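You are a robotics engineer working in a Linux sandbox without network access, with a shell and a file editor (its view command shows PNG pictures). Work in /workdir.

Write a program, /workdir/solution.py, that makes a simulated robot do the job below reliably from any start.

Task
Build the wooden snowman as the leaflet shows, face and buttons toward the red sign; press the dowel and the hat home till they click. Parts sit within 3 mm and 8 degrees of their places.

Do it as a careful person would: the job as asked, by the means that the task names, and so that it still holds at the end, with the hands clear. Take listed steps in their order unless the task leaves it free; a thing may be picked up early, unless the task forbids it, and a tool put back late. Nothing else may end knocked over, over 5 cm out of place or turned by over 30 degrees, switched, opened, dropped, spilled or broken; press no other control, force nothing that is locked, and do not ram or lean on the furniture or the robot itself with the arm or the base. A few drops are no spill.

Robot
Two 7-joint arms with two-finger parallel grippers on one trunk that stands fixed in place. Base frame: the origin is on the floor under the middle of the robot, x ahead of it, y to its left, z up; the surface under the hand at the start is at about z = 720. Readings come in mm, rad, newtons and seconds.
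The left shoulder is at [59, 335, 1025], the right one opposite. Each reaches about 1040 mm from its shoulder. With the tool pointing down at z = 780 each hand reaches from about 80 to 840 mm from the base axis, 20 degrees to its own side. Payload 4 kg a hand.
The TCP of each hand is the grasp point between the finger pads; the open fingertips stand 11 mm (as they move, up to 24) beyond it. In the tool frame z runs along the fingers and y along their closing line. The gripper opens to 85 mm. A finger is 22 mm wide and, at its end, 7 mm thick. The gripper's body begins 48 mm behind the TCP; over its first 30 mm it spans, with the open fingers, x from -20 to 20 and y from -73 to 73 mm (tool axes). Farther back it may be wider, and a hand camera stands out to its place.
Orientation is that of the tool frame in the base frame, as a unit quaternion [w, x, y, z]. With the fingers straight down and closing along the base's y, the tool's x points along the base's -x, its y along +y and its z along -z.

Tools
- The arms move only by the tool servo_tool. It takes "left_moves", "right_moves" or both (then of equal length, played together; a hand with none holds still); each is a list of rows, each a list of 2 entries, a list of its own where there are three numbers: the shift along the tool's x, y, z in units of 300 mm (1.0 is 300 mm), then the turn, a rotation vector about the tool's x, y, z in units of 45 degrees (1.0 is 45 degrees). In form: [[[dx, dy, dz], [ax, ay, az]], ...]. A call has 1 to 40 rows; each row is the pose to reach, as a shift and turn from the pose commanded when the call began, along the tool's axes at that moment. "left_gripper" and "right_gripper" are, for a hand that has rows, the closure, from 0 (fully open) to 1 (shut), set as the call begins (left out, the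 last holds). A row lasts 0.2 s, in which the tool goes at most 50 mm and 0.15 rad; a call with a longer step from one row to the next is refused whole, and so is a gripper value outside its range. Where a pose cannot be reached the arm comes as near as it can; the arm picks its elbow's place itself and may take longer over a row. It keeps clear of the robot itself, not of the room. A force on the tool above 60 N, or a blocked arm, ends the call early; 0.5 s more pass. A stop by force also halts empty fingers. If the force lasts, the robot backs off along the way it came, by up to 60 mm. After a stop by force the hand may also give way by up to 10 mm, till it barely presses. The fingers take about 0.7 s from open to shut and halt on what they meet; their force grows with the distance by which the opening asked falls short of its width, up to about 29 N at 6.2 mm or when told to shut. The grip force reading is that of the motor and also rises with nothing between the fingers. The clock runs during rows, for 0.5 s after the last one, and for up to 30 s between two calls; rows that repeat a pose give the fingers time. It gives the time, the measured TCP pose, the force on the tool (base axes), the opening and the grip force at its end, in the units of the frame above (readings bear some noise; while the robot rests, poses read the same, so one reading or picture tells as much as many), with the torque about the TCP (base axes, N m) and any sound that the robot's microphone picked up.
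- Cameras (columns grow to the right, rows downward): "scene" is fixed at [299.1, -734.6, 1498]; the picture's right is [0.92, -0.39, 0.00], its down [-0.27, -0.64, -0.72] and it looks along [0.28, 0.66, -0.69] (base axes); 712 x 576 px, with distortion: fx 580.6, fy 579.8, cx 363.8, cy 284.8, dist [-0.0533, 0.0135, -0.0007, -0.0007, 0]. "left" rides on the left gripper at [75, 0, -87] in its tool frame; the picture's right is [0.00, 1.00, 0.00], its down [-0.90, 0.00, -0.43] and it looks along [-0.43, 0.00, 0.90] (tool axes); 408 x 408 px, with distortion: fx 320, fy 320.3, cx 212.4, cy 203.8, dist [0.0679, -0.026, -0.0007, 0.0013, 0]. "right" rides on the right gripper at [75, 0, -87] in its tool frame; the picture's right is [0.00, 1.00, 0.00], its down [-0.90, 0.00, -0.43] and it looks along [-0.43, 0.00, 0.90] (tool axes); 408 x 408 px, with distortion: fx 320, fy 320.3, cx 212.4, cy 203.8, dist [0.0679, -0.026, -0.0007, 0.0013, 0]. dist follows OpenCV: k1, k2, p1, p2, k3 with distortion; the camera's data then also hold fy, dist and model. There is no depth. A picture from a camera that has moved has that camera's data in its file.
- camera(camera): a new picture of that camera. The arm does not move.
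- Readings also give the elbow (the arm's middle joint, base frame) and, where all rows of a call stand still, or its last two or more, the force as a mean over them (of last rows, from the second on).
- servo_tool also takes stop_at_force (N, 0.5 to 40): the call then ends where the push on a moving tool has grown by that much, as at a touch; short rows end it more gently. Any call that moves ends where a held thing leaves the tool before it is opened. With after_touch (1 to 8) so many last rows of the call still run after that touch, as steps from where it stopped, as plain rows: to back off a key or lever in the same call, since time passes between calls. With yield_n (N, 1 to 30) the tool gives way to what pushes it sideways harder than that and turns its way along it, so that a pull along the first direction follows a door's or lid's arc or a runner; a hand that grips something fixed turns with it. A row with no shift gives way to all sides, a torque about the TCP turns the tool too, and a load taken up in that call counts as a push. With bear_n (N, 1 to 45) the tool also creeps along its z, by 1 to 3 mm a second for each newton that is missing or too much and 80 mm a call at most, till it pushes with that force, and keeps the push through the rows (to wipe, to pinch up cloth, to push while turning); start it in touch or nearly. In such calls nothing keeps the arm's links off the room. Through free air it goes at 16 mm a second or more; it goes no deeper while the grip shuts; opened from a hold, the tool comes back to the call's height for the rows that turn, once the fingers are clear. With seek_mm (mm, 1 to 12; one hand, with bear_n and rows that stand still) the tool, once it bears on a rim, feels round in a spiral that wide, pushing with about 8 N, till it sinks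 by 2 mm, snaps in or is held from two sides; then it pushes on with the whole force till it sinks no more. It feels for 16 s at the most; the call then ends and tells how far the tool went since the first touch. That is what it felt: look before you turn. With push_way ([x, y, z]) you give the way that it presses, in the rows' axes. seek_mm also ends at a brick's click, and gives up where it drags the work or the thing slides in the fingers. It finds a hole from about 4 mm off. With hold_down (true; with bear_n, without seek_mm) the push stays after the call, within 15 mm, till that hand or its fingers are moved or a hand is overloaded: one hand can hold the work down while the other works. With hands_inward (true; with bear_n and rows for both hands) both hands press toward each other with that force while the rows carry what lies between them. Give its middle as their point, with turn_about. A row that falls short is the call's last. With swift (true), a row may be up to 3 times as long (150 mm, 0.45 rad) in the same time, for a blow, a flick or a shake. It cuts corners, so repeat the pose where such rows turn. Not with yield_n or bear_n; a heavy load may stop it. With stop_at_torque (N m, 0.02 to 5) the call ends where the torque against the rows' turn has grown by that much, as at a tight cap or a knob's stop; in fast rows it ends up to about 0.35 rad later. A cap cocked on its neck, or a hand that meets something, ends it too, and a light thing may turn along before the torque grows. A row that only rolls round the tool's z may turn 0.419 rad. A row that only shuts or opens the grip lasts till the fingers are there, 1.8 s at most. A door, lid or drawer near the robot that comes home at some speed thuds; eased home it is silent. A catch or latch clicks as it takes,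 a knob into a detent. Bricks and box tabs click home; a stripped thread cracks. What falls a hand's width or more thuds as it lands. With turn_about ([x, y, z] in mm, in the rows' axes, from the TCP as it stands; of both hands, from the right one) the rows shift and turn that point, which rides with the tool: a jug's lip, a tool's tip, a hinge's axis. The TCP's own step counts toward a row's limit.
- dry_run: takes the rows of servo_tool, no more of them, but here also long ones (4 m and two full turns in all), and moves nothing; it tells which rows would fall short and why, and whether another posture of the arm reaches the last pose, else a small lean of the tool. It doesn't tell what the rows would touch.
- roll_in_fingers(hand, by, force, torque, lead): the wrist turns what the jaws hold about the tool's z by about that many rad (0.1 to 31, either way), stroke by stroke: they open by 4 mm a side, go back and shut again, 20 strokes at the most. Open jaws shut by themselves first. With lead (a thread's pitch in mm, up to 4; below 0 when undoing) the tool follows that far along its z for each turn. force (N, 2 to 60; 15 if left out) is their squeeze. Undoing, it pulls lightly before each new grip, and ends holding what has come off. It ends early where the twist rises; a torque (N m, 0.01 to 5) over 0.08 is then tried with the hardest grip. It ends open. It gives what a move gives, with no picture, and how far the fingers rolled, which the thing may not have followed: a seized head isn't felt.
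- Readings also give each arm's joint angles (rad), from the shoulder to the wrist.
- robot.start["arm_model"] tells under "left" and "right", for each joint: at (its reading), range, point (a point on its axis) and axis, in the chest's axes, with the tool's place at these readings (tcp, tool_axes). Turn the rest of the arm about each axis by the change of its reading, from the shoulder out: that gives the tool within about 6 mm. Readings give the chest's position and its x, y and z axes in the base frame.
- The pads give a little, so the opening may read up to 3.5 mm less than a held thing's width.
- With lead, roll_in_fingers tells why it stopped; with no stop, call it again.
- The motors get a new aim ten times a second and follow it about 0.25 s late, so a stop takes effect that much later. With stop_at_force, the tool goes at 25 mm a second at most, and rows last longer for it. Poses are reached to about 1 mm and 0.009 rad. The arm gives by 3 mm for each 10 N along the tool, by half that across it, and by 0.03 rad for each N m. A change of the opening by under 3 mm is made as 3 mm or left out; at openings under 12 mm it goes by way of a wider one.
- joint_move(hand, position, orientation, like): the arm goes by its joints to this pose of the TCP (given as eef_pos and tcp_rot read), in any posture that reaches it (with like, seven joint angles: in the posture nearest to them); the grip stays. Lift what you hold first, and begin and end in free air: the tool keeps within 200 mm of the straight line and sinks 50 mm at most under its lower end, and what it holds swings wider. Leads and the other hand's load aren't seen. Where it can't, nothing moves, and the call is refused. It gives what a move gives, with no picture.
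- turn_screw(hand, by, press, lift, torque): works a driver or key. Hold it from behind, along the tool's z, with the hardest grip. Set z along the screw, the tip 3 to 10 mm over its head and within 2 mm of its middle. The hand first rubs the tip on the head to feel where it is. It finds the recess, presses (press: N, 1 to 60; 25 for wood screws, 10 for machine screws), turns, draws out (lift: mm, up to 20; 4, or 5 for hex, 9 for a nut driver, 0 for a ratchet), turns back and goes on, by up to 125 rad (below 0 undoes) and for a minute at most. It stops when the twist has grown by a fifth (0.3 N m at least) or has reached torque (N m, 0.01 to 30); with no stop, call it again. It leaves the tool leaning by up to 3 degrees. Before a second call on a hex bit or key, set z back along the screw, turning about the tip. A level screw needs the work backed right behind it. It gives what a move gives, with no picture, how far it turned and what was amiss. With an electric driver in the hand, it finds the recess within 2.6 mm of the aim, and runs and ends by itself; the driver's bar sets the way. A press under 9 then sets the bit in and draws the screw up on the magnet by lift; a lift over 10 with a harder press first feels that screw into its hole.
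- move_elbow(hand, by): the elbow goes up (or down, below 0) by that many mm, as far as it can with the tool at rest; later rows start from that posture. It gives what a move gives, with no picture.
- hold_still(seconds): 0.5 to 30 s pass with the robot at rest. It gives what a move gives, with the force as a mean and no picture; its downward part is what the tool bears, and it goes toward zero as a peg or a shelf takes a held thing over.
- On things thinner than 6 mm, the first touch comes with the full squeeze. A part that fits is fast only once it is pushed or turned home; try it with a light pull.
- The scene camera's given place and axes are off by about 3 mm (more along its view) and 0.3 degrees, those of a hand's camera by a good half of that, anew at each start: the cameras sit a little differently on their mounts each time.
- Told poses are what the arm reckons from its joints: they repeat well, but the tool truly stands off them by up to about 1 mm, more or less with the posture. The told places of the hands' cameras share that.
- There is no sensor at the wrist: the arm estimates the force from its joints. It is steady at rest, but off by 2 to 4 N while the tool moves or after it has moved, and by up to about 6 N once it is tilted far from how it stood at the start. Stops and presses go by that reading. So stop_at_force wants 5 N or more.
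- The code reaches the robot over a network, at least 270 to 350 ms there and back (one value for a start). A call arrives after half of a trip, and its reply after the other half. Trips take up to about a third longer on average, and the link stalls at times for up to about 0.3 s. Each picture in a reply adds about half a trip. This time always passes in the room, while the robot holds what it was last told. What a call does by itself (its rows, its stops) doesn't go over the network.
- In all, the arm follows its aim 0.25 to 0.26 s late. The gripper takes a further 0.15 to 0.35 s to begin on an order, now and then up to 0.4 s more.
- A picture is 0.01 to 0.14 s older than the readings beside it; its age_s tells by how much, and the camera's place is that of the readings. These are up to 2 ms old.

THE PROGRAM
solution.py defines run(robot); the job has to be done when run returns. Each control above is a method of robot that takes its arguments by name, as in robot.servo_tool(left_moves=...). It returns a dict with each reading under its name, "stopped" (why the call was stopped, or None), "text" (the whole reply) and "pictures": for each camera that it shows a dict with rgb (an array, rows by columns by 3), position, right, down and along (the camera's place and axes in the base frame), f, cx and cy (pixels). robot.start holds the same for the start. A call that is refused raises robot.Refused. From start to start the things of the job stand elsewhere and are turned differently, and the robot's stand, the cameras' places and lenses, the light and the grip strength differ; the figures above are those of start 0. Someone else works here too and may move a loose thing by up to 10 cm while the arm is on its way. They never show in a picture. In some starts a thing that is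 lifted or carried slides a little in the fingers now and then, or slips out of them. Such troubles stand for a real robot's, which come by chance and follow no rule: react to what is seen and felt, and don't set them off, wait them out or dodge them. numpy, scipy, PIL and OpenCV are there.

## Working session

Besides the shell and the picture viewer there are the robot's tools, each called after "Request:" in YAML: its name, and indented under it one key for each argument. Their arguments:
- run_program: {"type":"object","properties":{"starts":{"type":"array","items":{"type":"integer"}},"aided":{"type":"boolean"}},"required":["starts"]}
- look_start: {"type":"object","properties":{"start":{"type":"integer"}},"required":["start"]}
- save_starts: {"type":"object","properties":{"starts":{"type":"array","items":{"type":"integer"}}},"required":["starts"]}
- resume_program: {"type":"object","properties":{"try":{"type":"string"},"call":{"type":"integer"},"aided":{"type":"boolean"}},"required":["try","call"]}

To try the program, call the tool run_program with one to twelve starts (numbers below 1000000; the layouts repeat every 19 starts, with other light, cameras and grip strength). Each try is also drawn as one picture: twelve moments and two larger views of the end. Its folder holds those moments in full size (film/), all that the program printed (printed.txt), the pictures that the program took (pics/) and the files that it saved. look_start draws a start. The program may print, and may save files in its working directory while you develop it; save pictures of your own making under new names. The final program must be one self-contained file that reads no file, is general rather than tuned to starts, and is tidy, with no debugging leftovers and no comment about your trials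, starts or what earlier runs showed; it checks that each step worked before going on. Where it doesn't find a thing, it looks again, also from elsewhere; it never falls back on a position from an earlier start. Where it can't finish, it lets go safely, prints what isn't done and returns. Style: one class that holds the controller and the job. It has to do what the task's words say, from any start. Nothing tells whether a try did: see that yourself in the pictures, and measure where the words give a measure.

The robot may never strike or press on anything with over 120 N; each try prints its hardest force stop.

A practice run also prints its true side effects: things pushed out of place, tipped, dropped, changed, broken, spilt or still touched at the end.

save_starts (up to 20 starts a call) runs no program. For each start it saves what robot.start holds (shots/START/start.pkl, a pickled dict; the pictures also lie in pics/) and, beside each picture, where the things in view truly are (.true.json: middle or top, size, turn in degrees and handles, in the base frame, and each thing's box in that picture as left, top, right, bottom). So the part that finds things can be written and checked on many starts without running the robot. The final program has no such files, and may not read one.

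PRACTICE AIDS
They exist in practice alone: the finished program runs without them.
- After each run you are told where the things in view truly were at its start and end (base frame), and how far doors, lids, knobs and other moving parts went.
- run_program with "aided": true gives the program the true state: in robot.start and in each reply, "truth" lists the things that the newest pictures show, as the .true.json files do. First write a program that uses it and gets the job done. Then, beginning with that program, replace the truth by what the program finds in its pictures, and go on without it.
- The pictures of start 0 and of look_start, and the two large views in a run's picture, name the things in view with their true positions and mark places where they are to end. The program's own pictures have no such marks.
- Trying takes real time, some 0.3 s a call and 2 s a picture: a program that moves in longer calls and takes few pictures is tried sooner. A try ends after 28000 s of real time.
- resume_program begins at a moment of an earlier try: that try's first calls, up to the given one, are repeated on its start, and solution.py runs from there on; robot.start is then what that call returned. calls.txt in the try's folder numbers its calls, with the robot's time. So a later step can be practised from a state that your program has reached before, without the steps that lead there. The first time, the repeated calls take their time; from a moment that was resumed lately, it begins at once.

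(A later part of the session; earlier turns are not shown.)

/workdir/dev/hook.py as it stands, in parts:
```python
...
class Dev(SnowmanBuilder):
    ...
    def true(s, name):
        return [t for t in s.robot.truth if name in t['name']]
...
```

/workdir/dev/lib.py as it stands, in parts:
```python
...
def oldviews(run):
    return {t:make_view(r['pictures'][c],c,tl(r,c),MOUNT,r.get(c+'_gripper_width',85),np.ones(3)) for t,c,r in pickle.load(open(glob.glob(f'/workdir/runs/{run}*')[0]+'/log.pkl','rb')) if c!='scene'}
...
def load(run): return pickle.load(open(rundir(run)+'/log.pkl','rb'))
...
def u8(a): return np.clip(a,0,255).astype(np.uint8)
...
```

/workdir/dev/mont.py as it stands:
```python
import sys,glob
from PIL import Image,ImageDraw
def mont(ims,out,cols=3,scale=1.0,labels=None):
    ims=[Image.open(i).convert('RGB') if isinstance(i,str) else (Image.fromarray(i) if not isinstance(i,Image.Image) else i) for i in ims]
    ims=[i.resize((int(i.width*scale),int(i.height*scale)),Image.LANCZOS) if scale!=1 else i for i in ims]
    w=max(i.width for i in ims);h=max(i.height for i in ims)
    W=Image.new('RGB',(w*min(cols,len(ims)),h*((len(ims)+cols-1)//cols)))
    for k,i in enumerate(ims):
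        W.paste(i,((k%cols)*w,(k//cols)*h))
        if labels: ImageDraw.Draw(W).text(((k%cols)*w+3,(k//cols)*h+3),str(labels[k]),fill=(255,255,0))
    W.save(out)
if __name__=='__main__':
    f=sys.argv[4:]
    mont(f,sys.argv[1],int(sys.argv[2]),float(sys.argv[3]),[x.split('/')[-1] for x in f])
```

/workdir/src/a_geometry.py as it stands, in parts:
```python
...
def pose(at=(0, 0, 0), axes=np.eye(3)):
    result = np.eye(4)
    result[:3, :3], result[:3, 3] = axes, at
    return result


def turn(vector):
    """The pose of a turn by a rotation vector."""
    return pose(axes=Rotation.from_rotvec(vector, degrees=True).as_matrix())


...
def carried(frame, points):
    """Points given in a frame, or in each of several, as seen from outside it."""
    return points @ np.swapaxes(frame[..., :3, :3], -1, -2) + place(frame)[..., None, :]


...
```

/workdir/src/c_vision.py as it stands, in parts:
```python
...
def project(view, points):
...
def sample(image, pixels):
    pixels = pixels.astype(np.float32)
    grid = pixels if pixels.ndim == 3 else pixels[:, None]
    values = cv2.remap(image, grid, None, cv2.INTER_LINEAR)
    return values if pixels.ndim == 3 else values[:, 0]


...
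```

```bash
cd /workdir && cat src/c_vision.py
```

```text
# ---------------------------------------------------------------- seeing

MOUNT = pose(CAMERA_AT, np.column_stack([Y, np.cross(CAMERA_WAY, Y), CAMERA_WAY]))
BOARD_BLUE = np.array([71.0, 102.0, 141.5])
FLOOR_PLAN = np.stack(np.broadcast_arrays(np.arange(300, 1000, 3.0), np.arange(-700, 700, 3.0)[:, None], 0), -1)


def project(view, points):
    local = (points - place(view.camera)) @ view.camera[:3, :3]
    x, y = np.moveaxis(local[..., :2] / np.maximum(local[..., 2:], 1), -1, 0)
    k1, k2, p1, p2, k3 = view.dist
    r = np.minimum(x * x + y * y, 2)
    radial = 1 + r * (k1 + r * (k2 + r * k3))
    bent = np.stack([x * radial + 2 * p1 * x * y + p2 * (r + 2 * x * x),
                     y * radial + p1 * (r + 2 * y * y) + 2 * p2 * x * y], -1)
    return bent * view.focal + view.centre


def rays(view, pixels):
    ideal = (np.asarray(pixels, float).reshape(-1, 1, 2) - view.centre) / view.focal
    flat = cv2.undistortPoints(ideal, np.eye(3), view.dist).reshape(-1, 2)
    return unit(np.column_stack([flat, np.ones(len(flat))]) @ view.camera[:3, :3].T)


def on_level(view, pixels, height):
    """Where the rays through some pixels meet a level plane."""
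    ways, eye = rays(view, pixels), place(view.camera)
    return eye + ways * ((height - eye[2]) / np.minimum(ways[:, 2:], -1e-3))


def sample(image, pixels):
    pixels = pixels.astype(np.float32)
    grid = pixels if pixels.ndim == 3 else pixels[:, None]
    values = cv2.remap(image, grid, None, cv2.INTER_LINEAR)
    return values if pixels.ndim == 3 else values[:, 0]


def cover(view, solids, grow):
    """Marks as hidden what these solids hide in a view."""
    for solid in solids:
        if ((solid - place(view.camera)) @ view.camera[:3, 2]).min() > 5:
            hull = cv2.convexHull(project(view, solid).round().astype(np.int32))
            cv2.fillConvexPoly(view.free, hull, 0)
            cv2.polylines(view.free, [hull], True, 0, 2 * grow)


def finger_solids(opening):
    tip, half = fingertip(opening), opening / 2
    return [solid for side in (1, -1) for solid in (
        box(pose((0, side * (half + 3.7), tip - 19)), 11.2, 3.9, 19.2),
        box(pose((0, side * (half + 14), tip - 48)), 14, 14, 16))]


def balance(rgb):
    """Gains that give the project board its own blue, or None where too little of it shows."""
    colours = rgb[::3, ::3].reshape(-1, 3).astype(float)
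    blue = colours[(colours[:, 2] > 1.45 * colours[:, 0] + 8) & (colours[:, 1] > 1.15 * colours[:, 0])]
    if len(blue) < 0.08 * len(colours):
        return None
    return BOARD_BLUE / np.median(blue[blue.sum(1) >= np.median(blue.sum(1))], axis=0)


def make_view(picture, hand, at_tool, mount, opening, gains):
    view = Record(hand=hand, tool=at_tool, camera=at_tool @ mount, dist=np.array(picture['dist'], float),
                  focal=np.array([picture['f'], picture['fy']]), centre=np.array([picture['cx'], picture['cy']]),
                  image=(picture['rgb'] * gains).astype(np.float32), maps={})
    view.free = np.pad(np.ones(np.array(view.image.shape[:2]) - 6, np.float32), 3)
    cover(view, [carried(at_tool, solid) for solid in finger_solids(opening)], 4)
    return view


def ramp(values, none, full):
    return np.clip((values - none) / (full - none), 0, 1)


def likeness(view, colour):
    """How much each pixel has a colour, from 0 to 1."""
    if not view.maps:
        r, g, b = np.moveaxis(cv2.GaussianBlur(view.image, (0, 0), 0.7), -1, 0)
        light = (r + g + b) / 3
        warm, rosy, sallow = np.array([r - b, r - g, g - b]) / (3 * light + 30)
        plain = ramp(abs(warm + 0.015), 0.09, 0.06)
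        view.maps = {
            'light': light,
            'white': plain * ramp(light, 85, 125),
            'paper': plain * ramp(light, 60, 80),
            'dark': ramp(light, 90, 72) * ramp(abs(warm + 0.02), 0.13, 0.09),
            'red': ramp(rosy, 0.08, 0.16) * ramp(sallow, 0.085, 0.055),
            'orange': ramp(warm, 0.1, 0.2) * ramp(rosy, 0.08, 0.13) * ramp(sallow, 0.03, 0.07),
            'brown': ramp(rosy, -0.01, 0.04) * ramp(rosy, 0.22, 0.17) * ramp(light, 130, 105),
            'wood': ramp(warm, -0.02, 0.07) * ramp(light, 60, 90) * ramp(rosy, 0.14, 0.1),
            'green': ramp(-rosy, 0.04, 0.1) * ramp(sallow, 0.0, 0.05),
            'blue': ramp(-warm, 0.1, 0.16)}
    return view.maps[colour]


def outline(part, frame, view):
    """Points of a part that lie on its outline or on a mark's rim in a view, with their normals there."""
    points, normals, kinds = [], [], []
    hulls = []
    for solid in part.solids:
        pixels = project(view, carried(frame, solid)).astype(np.float32)
        order = cv2.convexHull(pixels, returnPoints=False)[:, 0]
        hulls.append((solid[np.r_[order, order[0]]], pixels[np.r_[order, order[0]]]))
    for corners, pixels in hulls:
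        run = np.r_[0, np.cumsum(norm(np.diff(pixels, axis=0)) + 1e-6)]
        stops = np.arange(0, run[-1], max(2.0, run[-1] / 240))
        edge = np.searchsorted(run, stops, 'right') - 1
        share = ((stops - run[edge]) / np.diff(run)[edge])[:, None]
        way = pixels[edge + 1] - pixels[edge]
        there = pixels[edge] + way * share
        keep = np.ones(len(stops), bool)
        for _, other in hulls:
            if other is not pixels:
                keep &= [cv2.pointPolygonTest(other, (float(u), float(v)), True) < -1.5 for u, v in there]
        points.append((corners[edge] * (1 - share) + corners[edge + 1] * share)[keep])
        normals.append(unit(way[:, ::-1] * [1, -1])[keep])
        kinds.append(np.zeros(keep.sum()))
    for spot in part.marks:
        where = frame @ spot.frame
        if where[:3, 2] @ unit(place(view.camera) - place(where)) > 0.3:
            rim = carried(spot.frame, RING[::max(1, round(5 / spot.radius))] * spot.radius)
            pixels = project(view, carried(frame, rim))
            way = np.roll(pixels, 1, 0) - np.roll(pixels, -1, 0)
            points.append(rim)
            normals.append(unit(way[:, ::-1] * [1, -1]))
            kinds.append(np.ones(len(rim)))
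    return np.concatenate(points), np.concatenate(normals), np.concatenate(kinds) > 0


def edges(part, frame, view, reach):
    """The picture's edges within some pixels of the part's outline."""
    points, normals, is_mark = outline(part, frame, view)
    pixels = project(view, carried(frame, points))
    seen = sample(view.free, pixels) > 0.99
    points, normals, is_mark, pixels = points[seen], normals[seen], is_mark[seen], pixels[seen]
    if not len(points):
        return Record(view=view, points=points, normals=normals, is_mark=is_mark, pixels=pixels, tried=0)
    steps = np.arange(-reach - 1.5, reach + 1.6, 0.5)
    lines = pixels[:, None] + normals[:, None] * steps[:, None]
    sideways = normals[:, None, ::-1] * [0.8, -0.8]
    colours = sum(sample(view.image, lines + sideways * k) for k in (-1, 0, 1)) / 3
    change = colours[:, 4:] - colours[:, :-4]
    strength = np.where(is_mark[:, None], np.maximum(change.sum(-1), 0) / math.sqrt(3), norm(change))
    offsets = steps[2:-2]
    peaks = (strength[:, 1:-1] >= strength[:, :-2]) & (strength[:, 1:-1] > strength[:, 2:])
    merit = peaks * np.sqrt(strength[:, 1:-1]) * np.exp(-0.5 * (offsets[1:-1] / reach) ** 2)
    own = sample(likeness(view, part.colour), lines)
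    merit *= 0.25 + np.where(is_mark[:, None], 0, np.maximum(own[:, :-6] - own[:, 6:], 0))
    best, rows = merit.argmax(1) + 1, np.arange(len(points))
    before, top, after = (strength[rows, best + k] for k in (-1, 0, 1))
    offset = offsets[best] + 0.25 * (after - before) / np.maximum(2 * top - before - after, 1e-3)
    good = (merit.max(1) > 0) & (top > 9)
    return Record(view=view, points=points[good], normals=normals[good], is_mark=is_mark[good],
                  pixels=(pixels + normals * offset[:, None])[good], tried=len(points))


def misses(found, frame):
    """By how many pixels the edges lie outside the outline of a part at this pose."""
    return ((found.pixels - project(found.view, carried(frame, found.points))) * found.normals).sum(-1)


def nudged(frame, change, axes):
    return moved(turned(frame, axes @ change[3:6]), axes @ change[:3])


def solve(residuals, spread, start, scale):
    """Robust least squares; each unknown is expected at zero within its spread."""
    values = np.array(start, float)
    free = np.flatnonzero(spread)
    for _ in range(3):
        now = residuals(values)
        slopes = np.column_stack([(residuals(values + 0.01 * np.eye(len(values))[i]) - now) / 0.01 for i in free])
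        weighted = slopes.T / (1 + (now / scale) ** 2) ** 2
        prior = 1 / spread[free] ** 2
        values[free] -= np.linalg.solve(weighted @ slopes + np.diag(prior), weighted @ now + prior * values[free])
    return values


def fit(part, frame, views, spread, axes=np.eye(3), reaches=(7, 4, 2.5, 1.5)):
    """The pose near a guess at which a part's outline meets the edges, and the share of the outline that does.

    spread tells how far the guess may be off: three shifts and three turns, along the given axes."""
    spread, change = np.r_[spread, 0.4, 0.6], np.zeros(8)
    for reach in reaches:
        found = [edges(part, nudged(frame, change, axes), view, reach) for view in views]
        if sum(len(f.points) for f in found) < 12:
            return frame, 0.0

        def residuals(values):
            trial = nudged(frame, values, axes)
            return np.concatenate([misses(f, trial) - np.where(f.is_mark, values[7], values[6]) for f in found])
        change = solve(residuals, spread, change, reach * 0.7)
    return nudged(frame, change, axes), (abs(residuals(change)) < 1).sum() / sum(f.tried for f in found)


def window(image, corner, size):
    """A cut of an image that is zero beyond its border."""
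    return cv2.warpAffine(image, np.float32([[1, 0, -corner[0]], [0, 1, -corner[1]]]), tuple(int(n) for n in size))


def match(part, frame, view, reach, level=True):
    """Slides a part's silhouette by up to so many pixels to where its colour lies inside and not around it.

    Gives how well it fits there (None where too little of it shows) and the pose, shifted on its level or
    else across the line of sight."""
    eye = place(view.camera)
    solids = [carried(frame, solid) for solid in part.solids[:1 if part.colour == 'orange' else None]]
    if min(((solid - eye) @ view.camera[:3, 2]).min() for solid in solids) < 30:
        return None, frame
    pixels = [project(view, solid) for solid in solids]
    band = max(3, round(4 * view.focal[0] / norm(place(frame) - eye)))
    corner = np.floor(np.concatenate(pixels).min(0)) - band - 2
    size = (np.concatenate(pixels).max(0) - corner + band + 3).astype(int)
    inside = np.zeros(size[::-1], np.float32)
    for hull in pixels:
        cv2.fillConvexPoly(inside, cv2.convexHull(((hull - corner) * 16).astype(np.int32)), 1, shift=4)
    around = cv2.dilate(inside, cv2.getStructuringElement(cv2.MORPH_ELLIPSE, (2 * band + 1,) * 2)) - inside
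    free = window(view.free, corner - reach, size + 2 * reach)
    colour = window(likeness(view, part.colour), corner - reach, size + 2 * reach) * free
    seen = [cv2.matchTemplate(free, kernel, cv2.TM_CCORR) for kernel in (inside, around)]
    within, without = (cv2.matchTemplate(colour, kernel, cv2.TM_CCORR) / (area + 1)
                       for kernel, area in zip((inside, around), seen))
    shown = np.minimum(seen[0] / inside.sum(), seen[1] / around.sum() * 1.3)
    scores = (within - without) * ramp(shown, 0.1, 0.5)
    row, column = np.unravel_index(scores.argmax(), scores.shape)
    if shown[row, column] < 0.3:
        return None, frame
    pixel = project(view, place(frame)) + [column - reach, row - reach]
    at = on_level(view, pixel, place(frame)[2]) if level else eye + rays(view, pixel) * norm(place(frame) - eye)
    return float(scores[row, column]), pose(at[0], frame[:3, :3])


def patches(part, view, height, count=6):
    """The places on a level where a view shows a patch of a part's colour and breadth."""
    depth = (place(view.camera)[2] - height) / max(0.5, -view.camera[2, 2])
    breadth = max(3.0, 2 * part.radius * view.focal[0] / depth)
    colour = likeness(view, part.colour) * view.free
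    stands_out = cv2.GaussianBlur(colour, (0, 0), breadth / 4) - 1.3 * cv2.GaussianBlur(colour, (0, 0), breadth * 0.8)
    spacing = int(min(max(breadth, part.half * view.focal[0] / depth), 40)) | 1
    rows, columns = np.nonzero((stands_out >= cv2.dilate(stands_out, np.ones((spacing, spacing)))) & (stands_out > 0.04))
    order = np.argsort(-stands_out[rows, columns])[:count]
    return on_level(view, np.column_stack([columns, rows])[order], height) if len(order) else []


def agreement(part, frame, views):
    """How well some views agree that a part lies at this pose."""
    scores = [score for score, _ in (match(part, frame, view, 2) for view in views) if score is not None]
    return (sum(scores) + max(scores)) / (len(scores) + 1) if scores else 0.0


def sightings(part, attitudes, views):
    """Where a part may lie in one of its attitudes: (score, pose), the likeliest first."""
    found = []
    for view in views:
        for at in patches(part, view, np.mean([place(frame)[2] for frame in attitudes])):
            reach = int(0.7 * max(part.half, part.radius) * view.focal[0] / norm(at - place(view.camera)))
            pixel = project(view, at)
            tries = [match(part, pose(on_level(view, pixel, place(frame)[2])[0], frame[:3, :3]), view, reach)
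                     for frame in attitudes]
            score, frame = max(tries, key=lambda entry: entry[0] or 0)
            if (score or 0) > 0.3:
                frame = match(part, frame, view, 6)[1]
                found.append((agreement(part, frame, views), frame))
    kept = []
    for score, frame in sorted(found, key=lambda entry: -entry[0]):
        if all(norm((place(frame) - place(other))[:2]) > 20 for _, other in kept):
            kept.append((score, frame))
    return kept


def mark_scores(part, frames, views):
    """For each pose of a ball, how much of its holes and dots falls on dark places of the pictures."""
    scores = np.zeros(len(frames))
    for view in views:
        eye, light = place(view.camera), likeness(view, 'light')
        scale = view.focal[0] / norm(place(frames[0]) - eye)
        kernel = cv2.getStructuringElement(cv2.MORPH_ELLIPSE, (int(14 * scale) | 1,) * 2)
        dark = cv2.GaussianBlur(1 - light / (cv2.morphologyEx(light, cv2.MORPH_CLOSE, kernel) + 1), (0, 0), 0.4 * scale)
        evidence = (np.minimum(dark, 0.6) - 0.15) * view.free
        for spot in part.marks:
            points = carried(frames @ spot.frame, np.vstack([np.zeros(3), RING[::12] * 0.55 * spot.radius]))
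            facing = ((frames[:, :3, :3] @ spot.frame[:3, 2]) * unit(eye - points[:, 0])).sum(-1)
            scores += sample(evidence, project(view, points)).mean(-1) * ramp(facing, 0.12, 0.45) * min(spot.radius, 3.5)
    return scores


def from_above(views, colour, height):
    """Where on the floor plan the views show a colour at this height."""
    pixels = [project(view, FLOOR_PLAN + Z * height) for view in views]
    shown = sum(sample(likeness(view, colour) * view.free, at) for view, at in zip(views, pixels))
    return (shown > 0.5 * sum(sample(view.free, at) for view, at in zip(views, pixels)) + 0.1).astype(np.uint8)


def board_in(views):
    """The corners of the project board, or None if it is unseen."""
    blue = cv2.morphologyEx(from_above(views, 'blue', BOARD), cv2.MORPH_OPEN, np.ones((9, 9)))
    points = FLOOR_PLAN[blue > 0][:, :2].astype(np.float32)
    return cv2.boxPoints(cv2.minAreaRect(points)) if len(points) > 1000 else None


def leaflet_in(views):
    """The pose of the leaflet's sheet: at the middle of its foot, x into it, z up along it. None if unseen."""
    xs, ys = FLOOR_PLAN[0, :, 0], FLOOR_PLAN[:, 0, 1]
    paper = cv2.morphologyEx(from_above(views, 'paper', TABLE) * (xs > 500), cv2.MORPH_OPEN, np.ones((4, 4)))
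    count, labels, stats, _ = cv2.connectedComponentsWithStats(cv2.dilate(paper, np.ones((21, 1))))
    if count < 2 or stats[1:, cv2.CC_STAT_HEIGHT].max() < 80:
        return None
    sheet = (labels == 1 + stats[1:, cv2.CC_STAT_HEIGHT].argmax()) & (paper > 0)
    y, x = ys[sheet.any(1)], xs[sheet.argmax(1)][sheet.any(1)]
    slants = np.radians(np.arange(-20, 20.1, 0.5))
    depths = x - np.tan(slants)[:, None] * y
    votes = (abs(depths[:, :, None] - depths[:, None]) < 4).sum(-1)
    best, anchor = np.unravel_index(votes.argmax(), votes.shape)
    middle = np.mean(np.percentile(y[abs(depths[best] - depths[best, anchor]) < 6], [1, 99]))
    foot = (depths[best, anchor] + math.tan(slants[best]) * middle - 4, middle, TABLE)
    return pose(foot) @ turn(Z * -math.degrees(slants[best])) @ turn(Y * LEAFLET_SLANT)
```

```bash
cd /workdir && cat src/e_motion.py dev/build.sh dev/hook.py dev/lib.py dev/x1.py
```

```text
# ---------------------------------------------------------------- the robot and its job

HIGH = 970.0


class SnowmanBuilder:
    """Controls both arms and builds the snowman step by step, checking each step by eye or by feel."""

    def __init__(self, robot):
        self.robot = robot
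        self.readings = dict(robot.start)
        chest = pose(robot.start['chest position'], np.array(robot.start['chest axes']).T)
        self.arms = {hand: arm_of(robot.start['arm_model'][hand], chest) for hand in HANDS}
        self.aim = {hand: self.tool(hand) for hand in HANDS}
        self.mount = {hand: MOUNT for hand in HANDS}
        self.gains = {hand: None for hand in HANDS}
        self.held = {hand: None for hand in HANDS}
        self.where = {}
        self.rests = []
        self.leaflet = None
        self.built = []
        self.clicked = False

    # ------------------------------------------------------------ readings

    def tool(self, hand):
        rotation = Rotation.from_quat(np.roll(self.readings[hand + '_tcp_rot'], -1))
        return pose(self.readings[hand + '_eef_pos'], rotation.as_matrix())

    def joints(self, hand):
        return np.array(self.readings[hand + '_joint angles'])

    def opening(self, hand):
        return min(self.readings[hand + '_gripper_width'], FULL_OPENING)

    def force(self, hand):
        return np.array(self.readings[hand + '_ft_force'])

    def note(self, reply):
        self.readings.update(reply)
        self.clicked |= any(line.startswith('heard') and ('snap' in line or 'click' in line)
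                            for line in reply['text'].splitlines())

    def picture(self, hand):
        picture = self.robot.camera(camera=hand)['pictures'][hand]
        gains = balance(picture['rgb'])
        if gains is not None:
            self.gains[hand] = gains
        return make_view(picture, hand, self.tool(hand), self.mount[hand], self.opening(hand),
                         np.ones(3) if self.gains[hand] is None else self.gains[hand])

    # ------------------------------------------------------------ room to move

    def gaps(self, points, ignore=(), where=None):
        """How far each point is from the nearest known thing on the table."""
        gap = np.full(points.shape[:-1], 1e3)
        things = [(PARTS[name], frame) for name, frame in {**self.where, **(where or {})}.items() if name not in ignore]
        for part, frame in things + ([] if 'rests' in ignore else self.rests):
            gap = np.minimum(gap, distance_from(part, frame, points))
        if self.leaflet is not None:
            ahead, aside, up = np.moveaxis((points - place(self.leaflet)) @ self.leaflet[:3, :3], -1, 0)
            gap = np.minimum(gap, np.hypot(np.maximum(-ahead, 0), np.maximum(np.maximum(abs(aside) - 230, up - 330), 0)))
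        return gap

    def hand_balls(self, hand, opening=None):
        balls = gripper_balls(self.opening(hand) if opening is None else opening)
        if self.held[hand] is None:
            return balls
        return np.vstack([balls, balls_of(PARTS[self.held[hand].name], self.held[hand].grip)])

    def clearance(self, hand, joints, opening=None, ignore=(), where=None):
        """The least gap in each posture between an arm and the things, the table or the other arm."""
        points, radii = arm_balls(self.arms[hand], joints, self.hand_balls(hand, opening))
        gap = self.gaps(points, ignore, where) - radii
        gap = np.minimum(gap, points[..., 2] - radii - np.where(radii < 4, TABLE - 3, BOARD))
        if 'other arm' not in ignore:
            other = OTHER[hand]
            others, sizes = arm_balls(self.arms[other], self.joints(other), self.hand_balls(other))
            gap = np.minimum(gap, (norm(points[..., None, :] - others) - sizes).min(-1) - radii - 15)
        return gap.min(-1)

    # ------------------------------------------------------------ moving

    def servo(self, hand, path, opening=None, **options):
        """Sends the tool through these poses; tells whether it was let go all the way."""
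        while path:
            base = inverse(self.aim[hand])
            steps = list(itertools.takewhile(lambda step: norm(turn_of(step)) < 165, (base @ p for p in path[:40])))
            options[hand + '_moves'] = [[(place(s) / 300).tolist(), (turn_of(s) / 45).tolist()] for s in steps]
            if opening is not None:
                options[hand + '_gripper'] = float(np.clip(1 - opening / FULL_OPENING, 0, 1))
            reply = self.robot.servo_tool(**options)
            self.note(reply)
            self.aim[hand], path = path[len(steps) - 1], path[len(steps):]
            if reply['stopped'] or 'short' in reply['text']:
                self.aim[hand] = self.tool(hand)
                return False
        return True

    def move(self, hand, goal, step=20, opening=None, rest=1, **options):
        return self.servo(hand, line(self.aim[hand], goal, step) + [goal] * rest, opening, **options)

    def set_opening(self, hand, opening):
        self.servo(hand, [self.aim[hand]] * 2, opening)

    def settle(self, hand, goal, within=0.4, step=10):
        """Moves to a pose and trims the aim until the readings show the tool there."""
        self.move(hand, goal @ inverse(self.tool(hand)) @ self.aim[hand], step, rest=2)
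        for _ in range(4):
            now = self.tool(hand)
            if norm(place(goal) - place(now)) < within:
                break
            self.move(hand, moved(self.aim[hand], 0.8 * (place(goal) - place(now))), rest=2)

    def routes(self, hand, goal):
        """Ways to a pose, the lowest first; each is a list of legs (by joints or not, poses, postures)."""
        arm, start = self.arms[hand], self.aim[hand]
        step = 30 if self.held[hand] else 45
        top = max(place(start)[2], place(goal)[2])
        for height, back in ((0, 0), (top + 40, 0), (HIGH, 0), (HIGH, 120), (HIGH + 90, 120)):
            first, last = (moved(p, Z * max(0, height - place(p)[2]) + unit(arm.points[1] - place(p)) * [back, back, 0])
                           for p in (start, goal))
            rise, sink = line(start, first, step), line(last, goal, step)
            risen = followed(arm, self.joints(hand), rise)
            if risen is None:
                continue
            for laps in (0, 1, -1):
                path = line(first, last, step, laps) + sink
                crossed = followed(arm, risen[-1], path) if len(path) < 70 else None
                if crossed is not None:
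                    yield height, [(False, rise + path, np.vstack([risen, crossed]))]
            (posture,), (room,) = postures(arm, [last])
            sunk = followed(arm, posture, sink) if room > 0.03 and height >= HIGH else None
            if sunk is not None:
                yield height, [(False, rise, risen), (True, [last], np.linspace(risen[-1], posture, 30)),
                               (False, sink, sunk)]

    def go(self, hand, goal, opening=None, ignore=()):
        """Brings the tool to a pose by a way that touches nothing; tells whether it got there."""
        arm = self.arms[hand]
        (easy,), (room,) = postures(arm, [goal])
        widest = max(self.opening(hand), opening or 0)
        needed = min(12, self.clearance(hand, np.array([self.joints(hand), easy]), widest, ignore).min() - 1.5)
        best = None
        for height, legs in self.routes(hand, goal):
            joints = np.vstack([leg[2] for leg in legs])
            if self.clearance(hand, np.vstack([joints, (joints[1:] + joints[:-1]) / 2]), widest, ignore).min() < needed:
                continue
            strain = max(0, abs(joints[-1] - easy)[:4].max() - 0.3) + 3 * max(0, min(room, 0.3) - joint_room(arm, joints[-1]))
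            cost = len(joints) + 100 * strain + 15 * len(legs)
            if best is None or cost < best[0]:
                best = cost, legs
            if strain == 0 and len(joints) < 45:
                break
        if best is None:
            return False
        for by_joints, path, joints in best[1]:
            if by_joints:
                if not self.swing_over(hand, path[0], joints[-1]):
                    return False
            elif not self.servo(hand, path + [path[-1]], opening):
                return False
        return True

    def swing_over(self, hand, goal, posture):
        orientation = np.roll(Rotation.from_matrix(goal[:3, :3]).as_quat(), 1)
        try:
            reply = self.robot.joint_move(hand=hand, position=place(goal).tolist(), orientation=orientation.tolist(),
                                          like=posture.tolist())
        except self.robot.Refused:
            return False
        self.note(reply)
        self.aim[hand] = self.tool(hand) if reply['stopped'] else goal
        return not reply['stopped']

    def park(self, hand):
        """Takes an arm out of the other one's way."""
        spot = np.array([430, SIDE[hand] * 430, HIGH + 30])
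        if norm(place(self.aim[hand]) - spot) > 60:
            self.go_to_best(hand, [(tool(spot, azimuth), 0) for azimuth in range(0, 360, 30)])

    def effort(self, hand, joints, room):
        """The cost of getting into each posture and working in it."""
        return 8 * abs(joints - self.joints(hand)).sum(-1) + 200 * np.maximum(0.4 - room, 0)

    def go_to_best(self, hand, choices, opening=None, margin=12, ignore=()):
        """Goes to the best of several (pose, cost) that is in reach and clear; tells whether there was one."""
        if not choices:
            return False
        joints, room = postures(self.arms[hand], [goal for goal, _ in choices])
        costs = np.array([cost for _, cost in choices]) + self.effort(hand, joints, room)
        usable = (room > 0.12) & (self.clearance(hand, joints, opening, ignore) > margin)
        return any(self.go(hand, choices[i][0], opening, ignore) for i in np.argsort(costs) if usable[i])
#!/bin/bash
# build.sh            -> final program ; build.sh X.py -> dev program
cd /workdir
if [ -z "$1" ]; then cat src/*.py > solution.py; else cat $(ls src/*.py | grep -v z_run) dev/hook.py "$@" > solution.py; fi
python -c "import ast;ast.parse(open('solution.py').read())" && wc -l solution.py


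# ================= DEV HOOK =================
import pickle, time, traceback, sys
np.set_printoptions(suppress=True, linewidth=200, precision=2)
class Spy:
    def __init__(s, robot):
        s._r = robot; s.start = robot.start; s.Refused = robot.Refused; s.n = 0; s.truth = robot.start.get('truth'); s.pic = None; s.calls = []
    def __getattr__(s, name):
        f = getattr(s._r, name)
        def g(**k):
            s.n += 1
            try: r = f(**k)
            except s.Refused as e:
                print('   REFUSED', name, str(e)[:200]); raise
            if 'truth' in r and name == 'camera': s.truth = r['truth']
            if name == 'camera': s.pic = r['pictures'][k['camera']]
            else:
                extra = [l for l in r['text'].split('\n') if not l.startswith(('left', 'right', 'chest', 'clock', 'stopped', 'truth'))]
                if extra or r['stopped']: print('   CALL', s.n, name, r['stopped'], [e[:200] for e in extra])
            s.calls.append((s.n, name, {a: (len(b) if a.endswith('moves') else b) for a, b in k.items()}, {a: b for a, b in r.items() if a not in ('pictures', 'text', 'truth')}))
            return r
        return g
class Dev(SnowmanBuilder):
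    def __init__(s, robot):
        s.log = []; s.tag = ''
        super().__init__(robot)
    def picture(s, hand):
        v = super().picture(hand)
        tag = s.tag or sys._getframe(1).f_code.co_name
        s.log.append(dict(tag=tag, n=s.robot.n, hand=hand, pic=s.robot.pic, tool=v.tool, mount=s.mount[hand], opening=s.opening(hand), gains=s.gains[hand], truth=s.robot.truth, where=dict(s.where), held=dict(s.held), joints=s.joints(hand), fits=[]))
        v.log = s.log[-1]
        return v
    def true(s, name):
        return [t for t in s.robot.truth if name in t['name']]
    def dump(s):
        pickle.dump(s.log, open('log.pkl', 'wb')); pickle.dump(s.robot.calls, open('calls.pkl', 'wb'))
import pickle,glob,sys,time,json
for _f in sorted(glob.glob('/workdir/src/[a-d]_*.py')): exec(compile(open(_f).read(),_f,'exec'))
sys.path.insert(0,'/workdir/dev')
from mont import mont
np.set_printoptions(suppress=True,linewidth=200,precision=2)
def campose(p): return pose(p['position'],Rotation.from_matrix(np.column_stack([p['right'],p['down'],p['along']])).as_matrix())
def tl(r,h): return campose(r['pictures'][h])@inverse(MOUNT) if h+'_eef_pos' not in r else pose(r[h+'_eef_pos'],Rotation.from_quat(r[h+'_tcp_rot'],scalar_first=True).as_matrix())
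def oldviews(run):
    return {t:make_view(r['pictures'][c],c,tl(r,c),MOUNT,r.get(c+'_gripper_width',85),np.ones(3)) for t,c,r in pickle.load(open(glob.glob(f'/workdir/runs/{run}*')[0]+'/log.pkl','rb')) if c!='scene'}
def overlay(view,items,size=380,zoom=None,showfree=False):
    """items: (part,frame)"""
    P=[project(view,carried(T,outline(p,T,view)[0])) for p,T in items]
    A=np.concatenate(P); H,W=view.free.shape; A=A[(A>0).all(1)&(A<W).all(1)]
    if not len(A): A=np.array([[0,0],[W,H]])
    c=(A.min(0)+A.max(0))/2; z=zoom or size/(np.ptp(A,axis=0).max()+24)
    M=np.array([[z,0,size/2-z*c[0]],[0,z,size/2-z*c[1]]])
    src=view.image*(1 if not showfree else (0.6+0.4*view.free[...,None]))
    im=cv2.warpAffine(np.clip(src,0,255).astype(np.uint8),M,(size,size),flags=cv2.INTER_CUBIC)
    for p in P:
        for u in p@M[:,:2].T+M[:,2]: cv2.circle(im,tuple(int(x) for x in (u*16).round()),14,(0,255,0),-1,cv2.LINE_AA,4)
    return im
def rundir(run):
    run=str(run)
    if '/' in run: return run
    r,_,st=run.partition(':')
    if r=='-': r=sorted(glob.glob('/workdir/runs/*'))[-1].split('/')[-1][:3]
    return sorted(glob.glob(f'/workdir/runs/{int(r):03d}_start{st or "*"}'))[0]
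def load(run): return pickle.load(open(rundir(run)+'/log.pkl','rb'))
def mkview(e,mount=None):
    g=balance(e['pic']['rgb']); g=g if g is not None else (e['gains'] if e['gains'] is not None else np.ones(3))
    return make_view(e['pic'],e['hand'],e['tool'],e['mount'] if mount is None else mount,e['opening'],g)
def u8(a): return np.clip(a,0,255).astype(np.uint8)
NAMES={'large ball':'large ball','buttoned ball':'buttoned ball','felt scarf':'scarf','snowman head':'head','hat brim':'brim','carrot nose':'nose','long dowel':'dowel','hat crown':'crown','log stand':'stand'}
def truth_poses(truth):
    out={}
    for t in truth:
        c=np.array(t['centre'],float); n=NAMES.get(t['name'])
        if t['name']=='twig arm': n='left twig' if t['yaw']>0 else 'right twig'
        if n is None: continue
        T=pose(c)@turn(Z*(t['yaw']-90))
        if t['tilt']>170: T=T@turn(X*180)
        if n in('nose','left twig','right twig'): T=along(c,heading(t['yaw']),Z)
        if n=='stand': T[2,3]-=7; out['sign']=T@SIGN_AT
        if n=='brim': T[2,3]+=.5
        if n=='scarf': T=T@pose((4.5,2.5,0))
        out[n]=T
    return out
RUNS=['8:0']+[f'9:{k}' for k in (2,3,5,7,8,9,11,12,15,16,17)]
def alltruth(L):
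    o={}
    for e in L: o={**truth_poses(e['truth']),**o}
    return o
def run(robot):
    b = Dev(Spy(robot))
    try:
        st = np.array(b.true('log stand')[0]['centre'], float) if b.true('log stand') else None
        axes = tool((0,0,0), 0, 25.5, 180)[:3,:3]
        for h, y in (('left', 330), ('right', -110), ('right', -370), ('left', 90)):
            ok = b.go(h, viewpoint(np.array([590., y, BOARD]), 450, axes, 0))
            b.tag = 'survey'; b.picture(h); print(h, y, ok, b.readings['clock'], b.joints(h))
            if st is None and b.true('log stand'): st = np.array(b.true('log stand')[0]['centre'], float)
        st[2] = 746
        b.where['dowel'] = pose(st + [70, -120, 58])
        for h in HANDS:
            b.park(OTHER[h])
            az = bearing(st - b.arms[h].points[1])
            for roll, d, tilt in ((180, 240, 25), (180, 150, 25), (SIDE[h]*-70, 150, 25), (0, 150, 25), (SIDE[h]*80, 150, 25), (180, 150, 55)):
                g = viewpoint(st, d, tool((0,0,0), az, tilt, roll)[:3,:3], 0)
                q, room = postures(b.arms[h], [g])
                ok = room[0] > 0.1 and b.go(h, g)
                b.tag = 'cal'
                if ok: b.picture(h)
                print(h, roll, d, ok, room, b.readings['clock'], b.joints(h), q[0])
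    finally:
        b.dump()
```

View /workdir/start0/pics/000_scene.png

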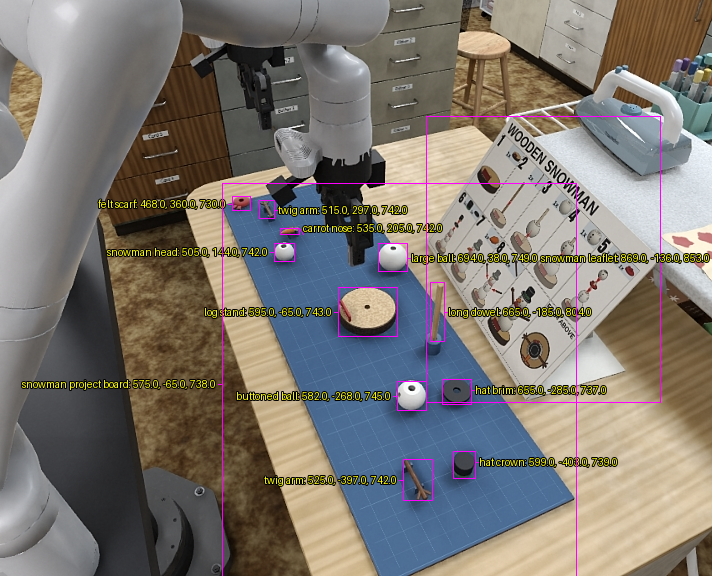

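```bash
cd /workdir && ls runs runs/002* runs/002*/pics | head -80; cat dev/t_cal.py dev/t_det.py dev/t_fit.py; ls /workdir/*.png /tmp/*.png 2>/dev/null
```

```text
runs:
002_start0
003_start0
004_start0
005_start0
006_start0
007_start0
008_start0
009_start11
009_start12
009_start15
009_start16
009_start17
009_start2
009_start3
009_start5
009_start7
009_start8
009_start9

runs/002_start0:
calls.txt
film
film.png
log.pkl
pics
printed.txt
solution.py

runs/002_start0/pics:
000_left.json
000_left.png
000_right.json
000_right.png
000_scene.json
000_scene.png
002_right.json
002_right.png
004_right.json
004_right.png
007_right.json
007_right.png
009_right.json
009_right.png
012_right.json
012_right.png
exec(open('/workdir/dev/lib.py').read())
for r in RUNS:
    L=load(r); W=alltruth(L); V=[mkview(e) for e in L if e['tag']=='survey']
    lf=leaflet_in(V); tr=[t for e in L for t in e['truth'] if 'leaflet' in t['name']][0]; b=board_in(V)-place(W['stand'])[:2]
    print(f"{r:5s} leaf {place(lf)[:2].round()-tr['centre'][:2]} {bearing(lf[:3,0])-90-tr['yaw']:.0f} board",b.min(0).round(),b.max(0).round())
    for h in HANDS:
        E=[e for e in L if e['tag']=='cal' and e['hand']==h]; Vs=[mkview(e) for e in E]
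        F=[fit(PARTS['stand'],match(PARTS['stand'],W['stand'],v,25)[1],[v],[3,3,3,0,0,0]) for v in Vs]
        holes=[place(f@pose(Z*10)) for f,s in F]; px=[project(v,p) for v,p in zip(Vs,holes)]
        top=place(W['stand'])+Z*10; n=4
        def res(x,idx=range(n)):
            return np.concatenate([(project(Record(**{**vars(Vs[i]),'camera':Vs[i].tool@nudged(MOUNT,x,np.eye(3))}),top+x[6:9])-px[i])/0.6 for i in idx])
        x=solve(res,np.array([1.7,1.7,1.7,.17,.17,.17,9,9,.3]),np.zeros(9),20)
        out=[]
        for v,p in zip(Vs,px):
            v.camera=v.tool@nudged(MOUNT,x,np.eye(3)); out.append((on_level(v,p,746)[0]-top-x[6:9])[:2].round(1))
        zs=[place(fit(PARTS['stand'],W['stand'],[v],[3,3,3,0,0,0])[0])[2]-736 for v in Vs]
        sg=[bearing(fit(PARTS['sign'],match(PARTS['sign'],W['sign'],v,8)[1],[v],[2,2,.5,0,0,5])[0][:3,0])%360-180 for v in Vs]
        print('   ',h[0],x[:3].round(1),x[3:6],x[6:9].round(1),'res',*out,'z',np.round(zs,1),'sign',np.round(sg,1))
exec(open('/workdir/dev/lib.py').read())
for r in RUNS:
    L=load(r); W=alltruth(L); V=[mkview(e) for e in L if e['tag']=='survey']; t0=time.time()
    lf=leaflet_in(V); tr=[t for e in L for t in e['truth'] if 'leaflet' in t['name']][0]
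    o=f"{r:5s} leaf {place(lf)[:2].round()-tr['centre'][:2]} {bearing(lf[:3,0])-90-tr['yaw']:.0f} "
    for v in V: cover(v,[box(lf@pose((0,0,100)),1,215,100)],2)
    for n in PARTS:
        if n in('sign','right twig'): continue
        S=sightings(PARTS[n],attitudes(n),V); T=[W[n]]+([W['right twig']] if 'twig' in n else [])
        good=[(s,F,t) for s,F in S for t in T if norm((place(F)-place(t))[:2])<12]; bad=[s for s,F in S if all(norm((place(F)-place(t))[:2])>=12 for t in T)]
        o+=f"| {n[:5]} "+' '.join(f"{s:.2f}/{norm((place(F)-place(t))[:2]):.0f}"+(f"/{norm(turn_of(F@inverse(t))):.0f}" if n in('scarf','nose','left twig') else '') for s,F,t in good)+(f" x{max(bad):.2f}" if bad else '')+' '
    print(o,round(time.time()-t0,1))
exec(open('/workdir/dev/lib.py').read())
V={**{'3'+k:v for k,v in oldviews('003').items()},**oldviews('007')}
def up(at,yaw): return pose(at)@turn(Z*yaw)
cases=[('buttoned ball',up((582,-268,745),85),['bb_a','bb_c','bb_d','bb_e']),('head',up((505,144,742),118),['head_a','head_b','head_c']),
('crown',up((599,-403,739),0),['crown','3crown']),('brim',up((655,-285,737.5),0),['brim','3brim']),('stand',up((595,-65,746),180),['stand2','3stand']),('sign',up((595,-65,746),180),['stand2','stand']),
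('nose',along((535,205,742),-X,Z),['nose_a','nose_c','3nose']),('left twig',along((525,-397,742),-Y,Z),['3twig','3twig2']),('scarf',up((468,360,730),14),['scarf_a','3scarf','3scarf2']),('large ball',up((694,38,749),0),['large'])]
ims=[];lab=[]
for n,T,tags in cases:
    for t in tags:
        t0=time.time(); F,s=fit(PARTS[n],T,[V[t]],np.array([4,4,4,0,0,6.]),reaches=(12,7,4,2.5,1.5))
        print(n,t,place(F)-place(T),turn_of(F@inverse(T)),round(s,2),round(time.time()-t0,2))
        ims.append(overlay(V[t],[(PARTS[n],F)],300)); lab.append(t)
mont(ims,'/workdir/v/a.png',6,1,lab)
```

```bash
cd /workdir && ls v | head -50; cat dev/mont.py; python - <<'E'
exec(open('/workdir/dev/lib.py').read())
import cv2
ims=[cv2.imread(f'/workdir/runs/002_start0/pics/{n}_right.png')[...,::-1] for n in ('002','004','007','009','012')]
mont(ims,'/workdir/v/a.png',3,1.4)
E
```

```text
a.png
b.png
leaf0.png
sc0.png
sc12.png
sc18.png
sc6.png
import sys,glob
from PIL import Image,ImageDraw
def mont(ims,out,cols=3,scale=1.0,labels=None):
    ims=[Image.open(i).convert('RGB') if isinstance(i,str) else (Image.fromarray(i) if not isinstance(i,Image.Image) else i) for i in ims]
    ims=[i.resize((int(i.width*scale),int(i.height*scale)),Image.LANCZOS) if scale!=1 else i for i in ims]
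    w=max(i.width for i in ims);h=max(i.height for i in ims)
    W=Image.new('RGB',(w*min(cols,len(ims)),h*((len(ims)+cols-1)//cols)))
    for k,i in enumerate(ims):
        W.paste(i,((k%cols)*w,(k//cols)*h))
        if labels: ImageDraw.Draw(W).text(((k%cols)*w+3,(k//cols)*h+3),str(labels[k]),fill=(255,255,0))
    W.save(out)
if __name__=='__main__':
    f=sys.argv[4:]
    mont(f,sys.argv[1],int(sys.argv[2]),float(sys.argv[3]),[x.split('/')[-1] for x in f])
```

View /workdir/v/a.png

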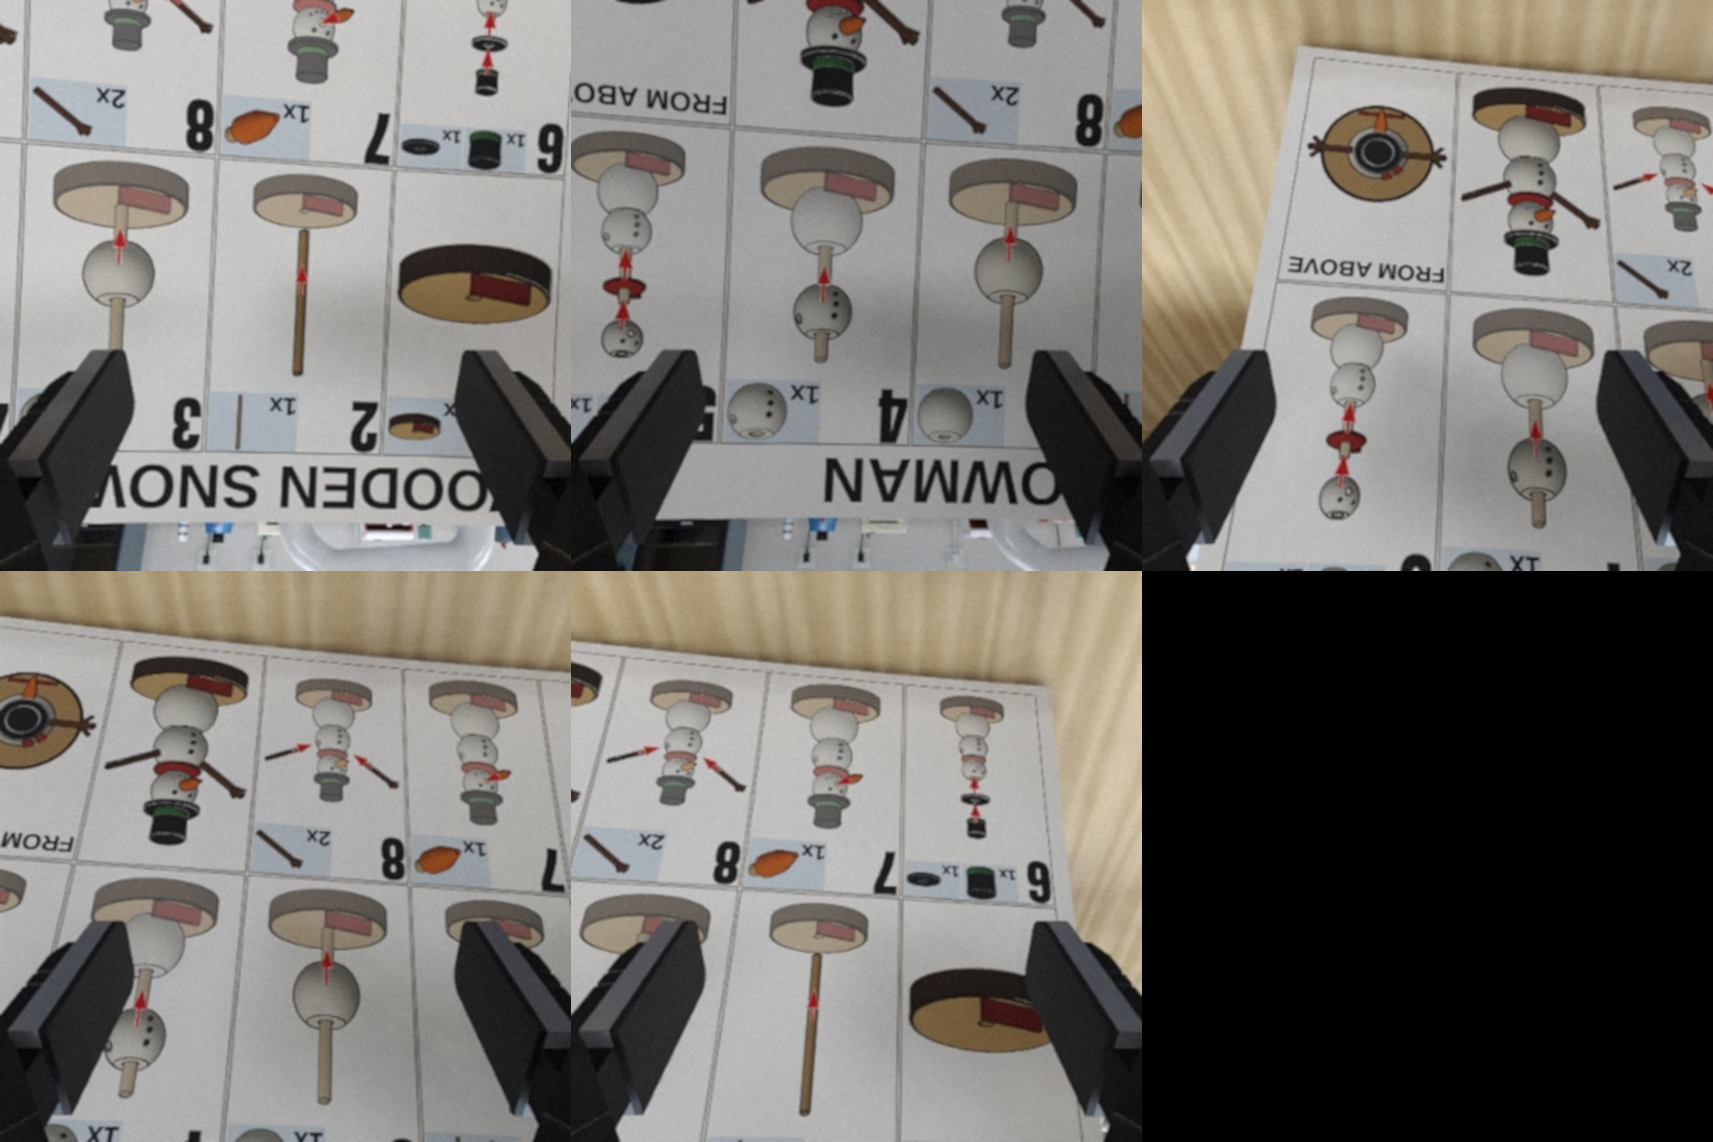

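```bash
cd /workdir && python - <<'E'
exec(open('/workdir/dev/lib.py').read())
V=oldviews('002'); print(V.keys())
import json
t=[x for x in json.load(open(glob.glob('shots/0/pics/*scene.true.json')[0] if glob.glob('shots/0/pics/*scene.true.json') else glob.glob('shots/0/**/*scene*.true.json',recursive=True)[0]))]
print([x for x in t if isinstance(x,dict) and ('leaf' in x['name'] or 'scarf' in x['name'])] if isinstance(t[0],dict) else t)
v=list(V.values())[2]
E
```

```text
dict_keys(['leaf0', 'leaf1', 'leaf2', 'leaf3', 'leaf4'])
['time_s', 'things']
```

```bash
cd /workdir && python - <<'E'
exec(open('/workdir/dev/lib.py').read())
V=oldviews('002')
import json
t=json.load(open(glob.glob('shots/0/**/*scene*.true.json',recursive=True)[0]))['things']
print([x for x in t if ('leaf' in x['name'] or 'scarf' in x['name'])])
lf=[x for x in t if 'leaf' in x['name']][0]
F=pose(lf['centre'])@turn(Z*(lf['yaw']+90))@turn(Y*26)
ims=[]
for k in ('leaf2','leaf3'):
    v=V[k]
    u,w=np.meshgrid(np.arange(-90,-220,-0.15),np.arange(-40,-160,-0.15))
    P=np.stack([0*u,u,w],-1)
    ims.append(u8(sample(v.image,project(v,carried(F,P.reshape(-1,3)).reshape(P.shape)))*1.3))
mont(ims,'/workdir/v/a.png',2,1)
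E
```

```text
[{'name': 'felt scarf', 'centre': [468.0, 360.0, 730.0], 'size': [45.0, 49.0, 8.0], 'yaw': 104.0, 'tilt': 0, 'foot_top_z': [726.0, 734.0], 'box': [232, 196, 250, 210]}, {'name': 'snowman leaflet', 'centre': [869.0, -136.0, 853.0], 'size': [420.0, 193.0, 265.0], 'yaw': -95.0, 'tilt': 0, 'foot_top_z': [720.0, 985.0], 'box': [426, 116, 660, 402]}]
```

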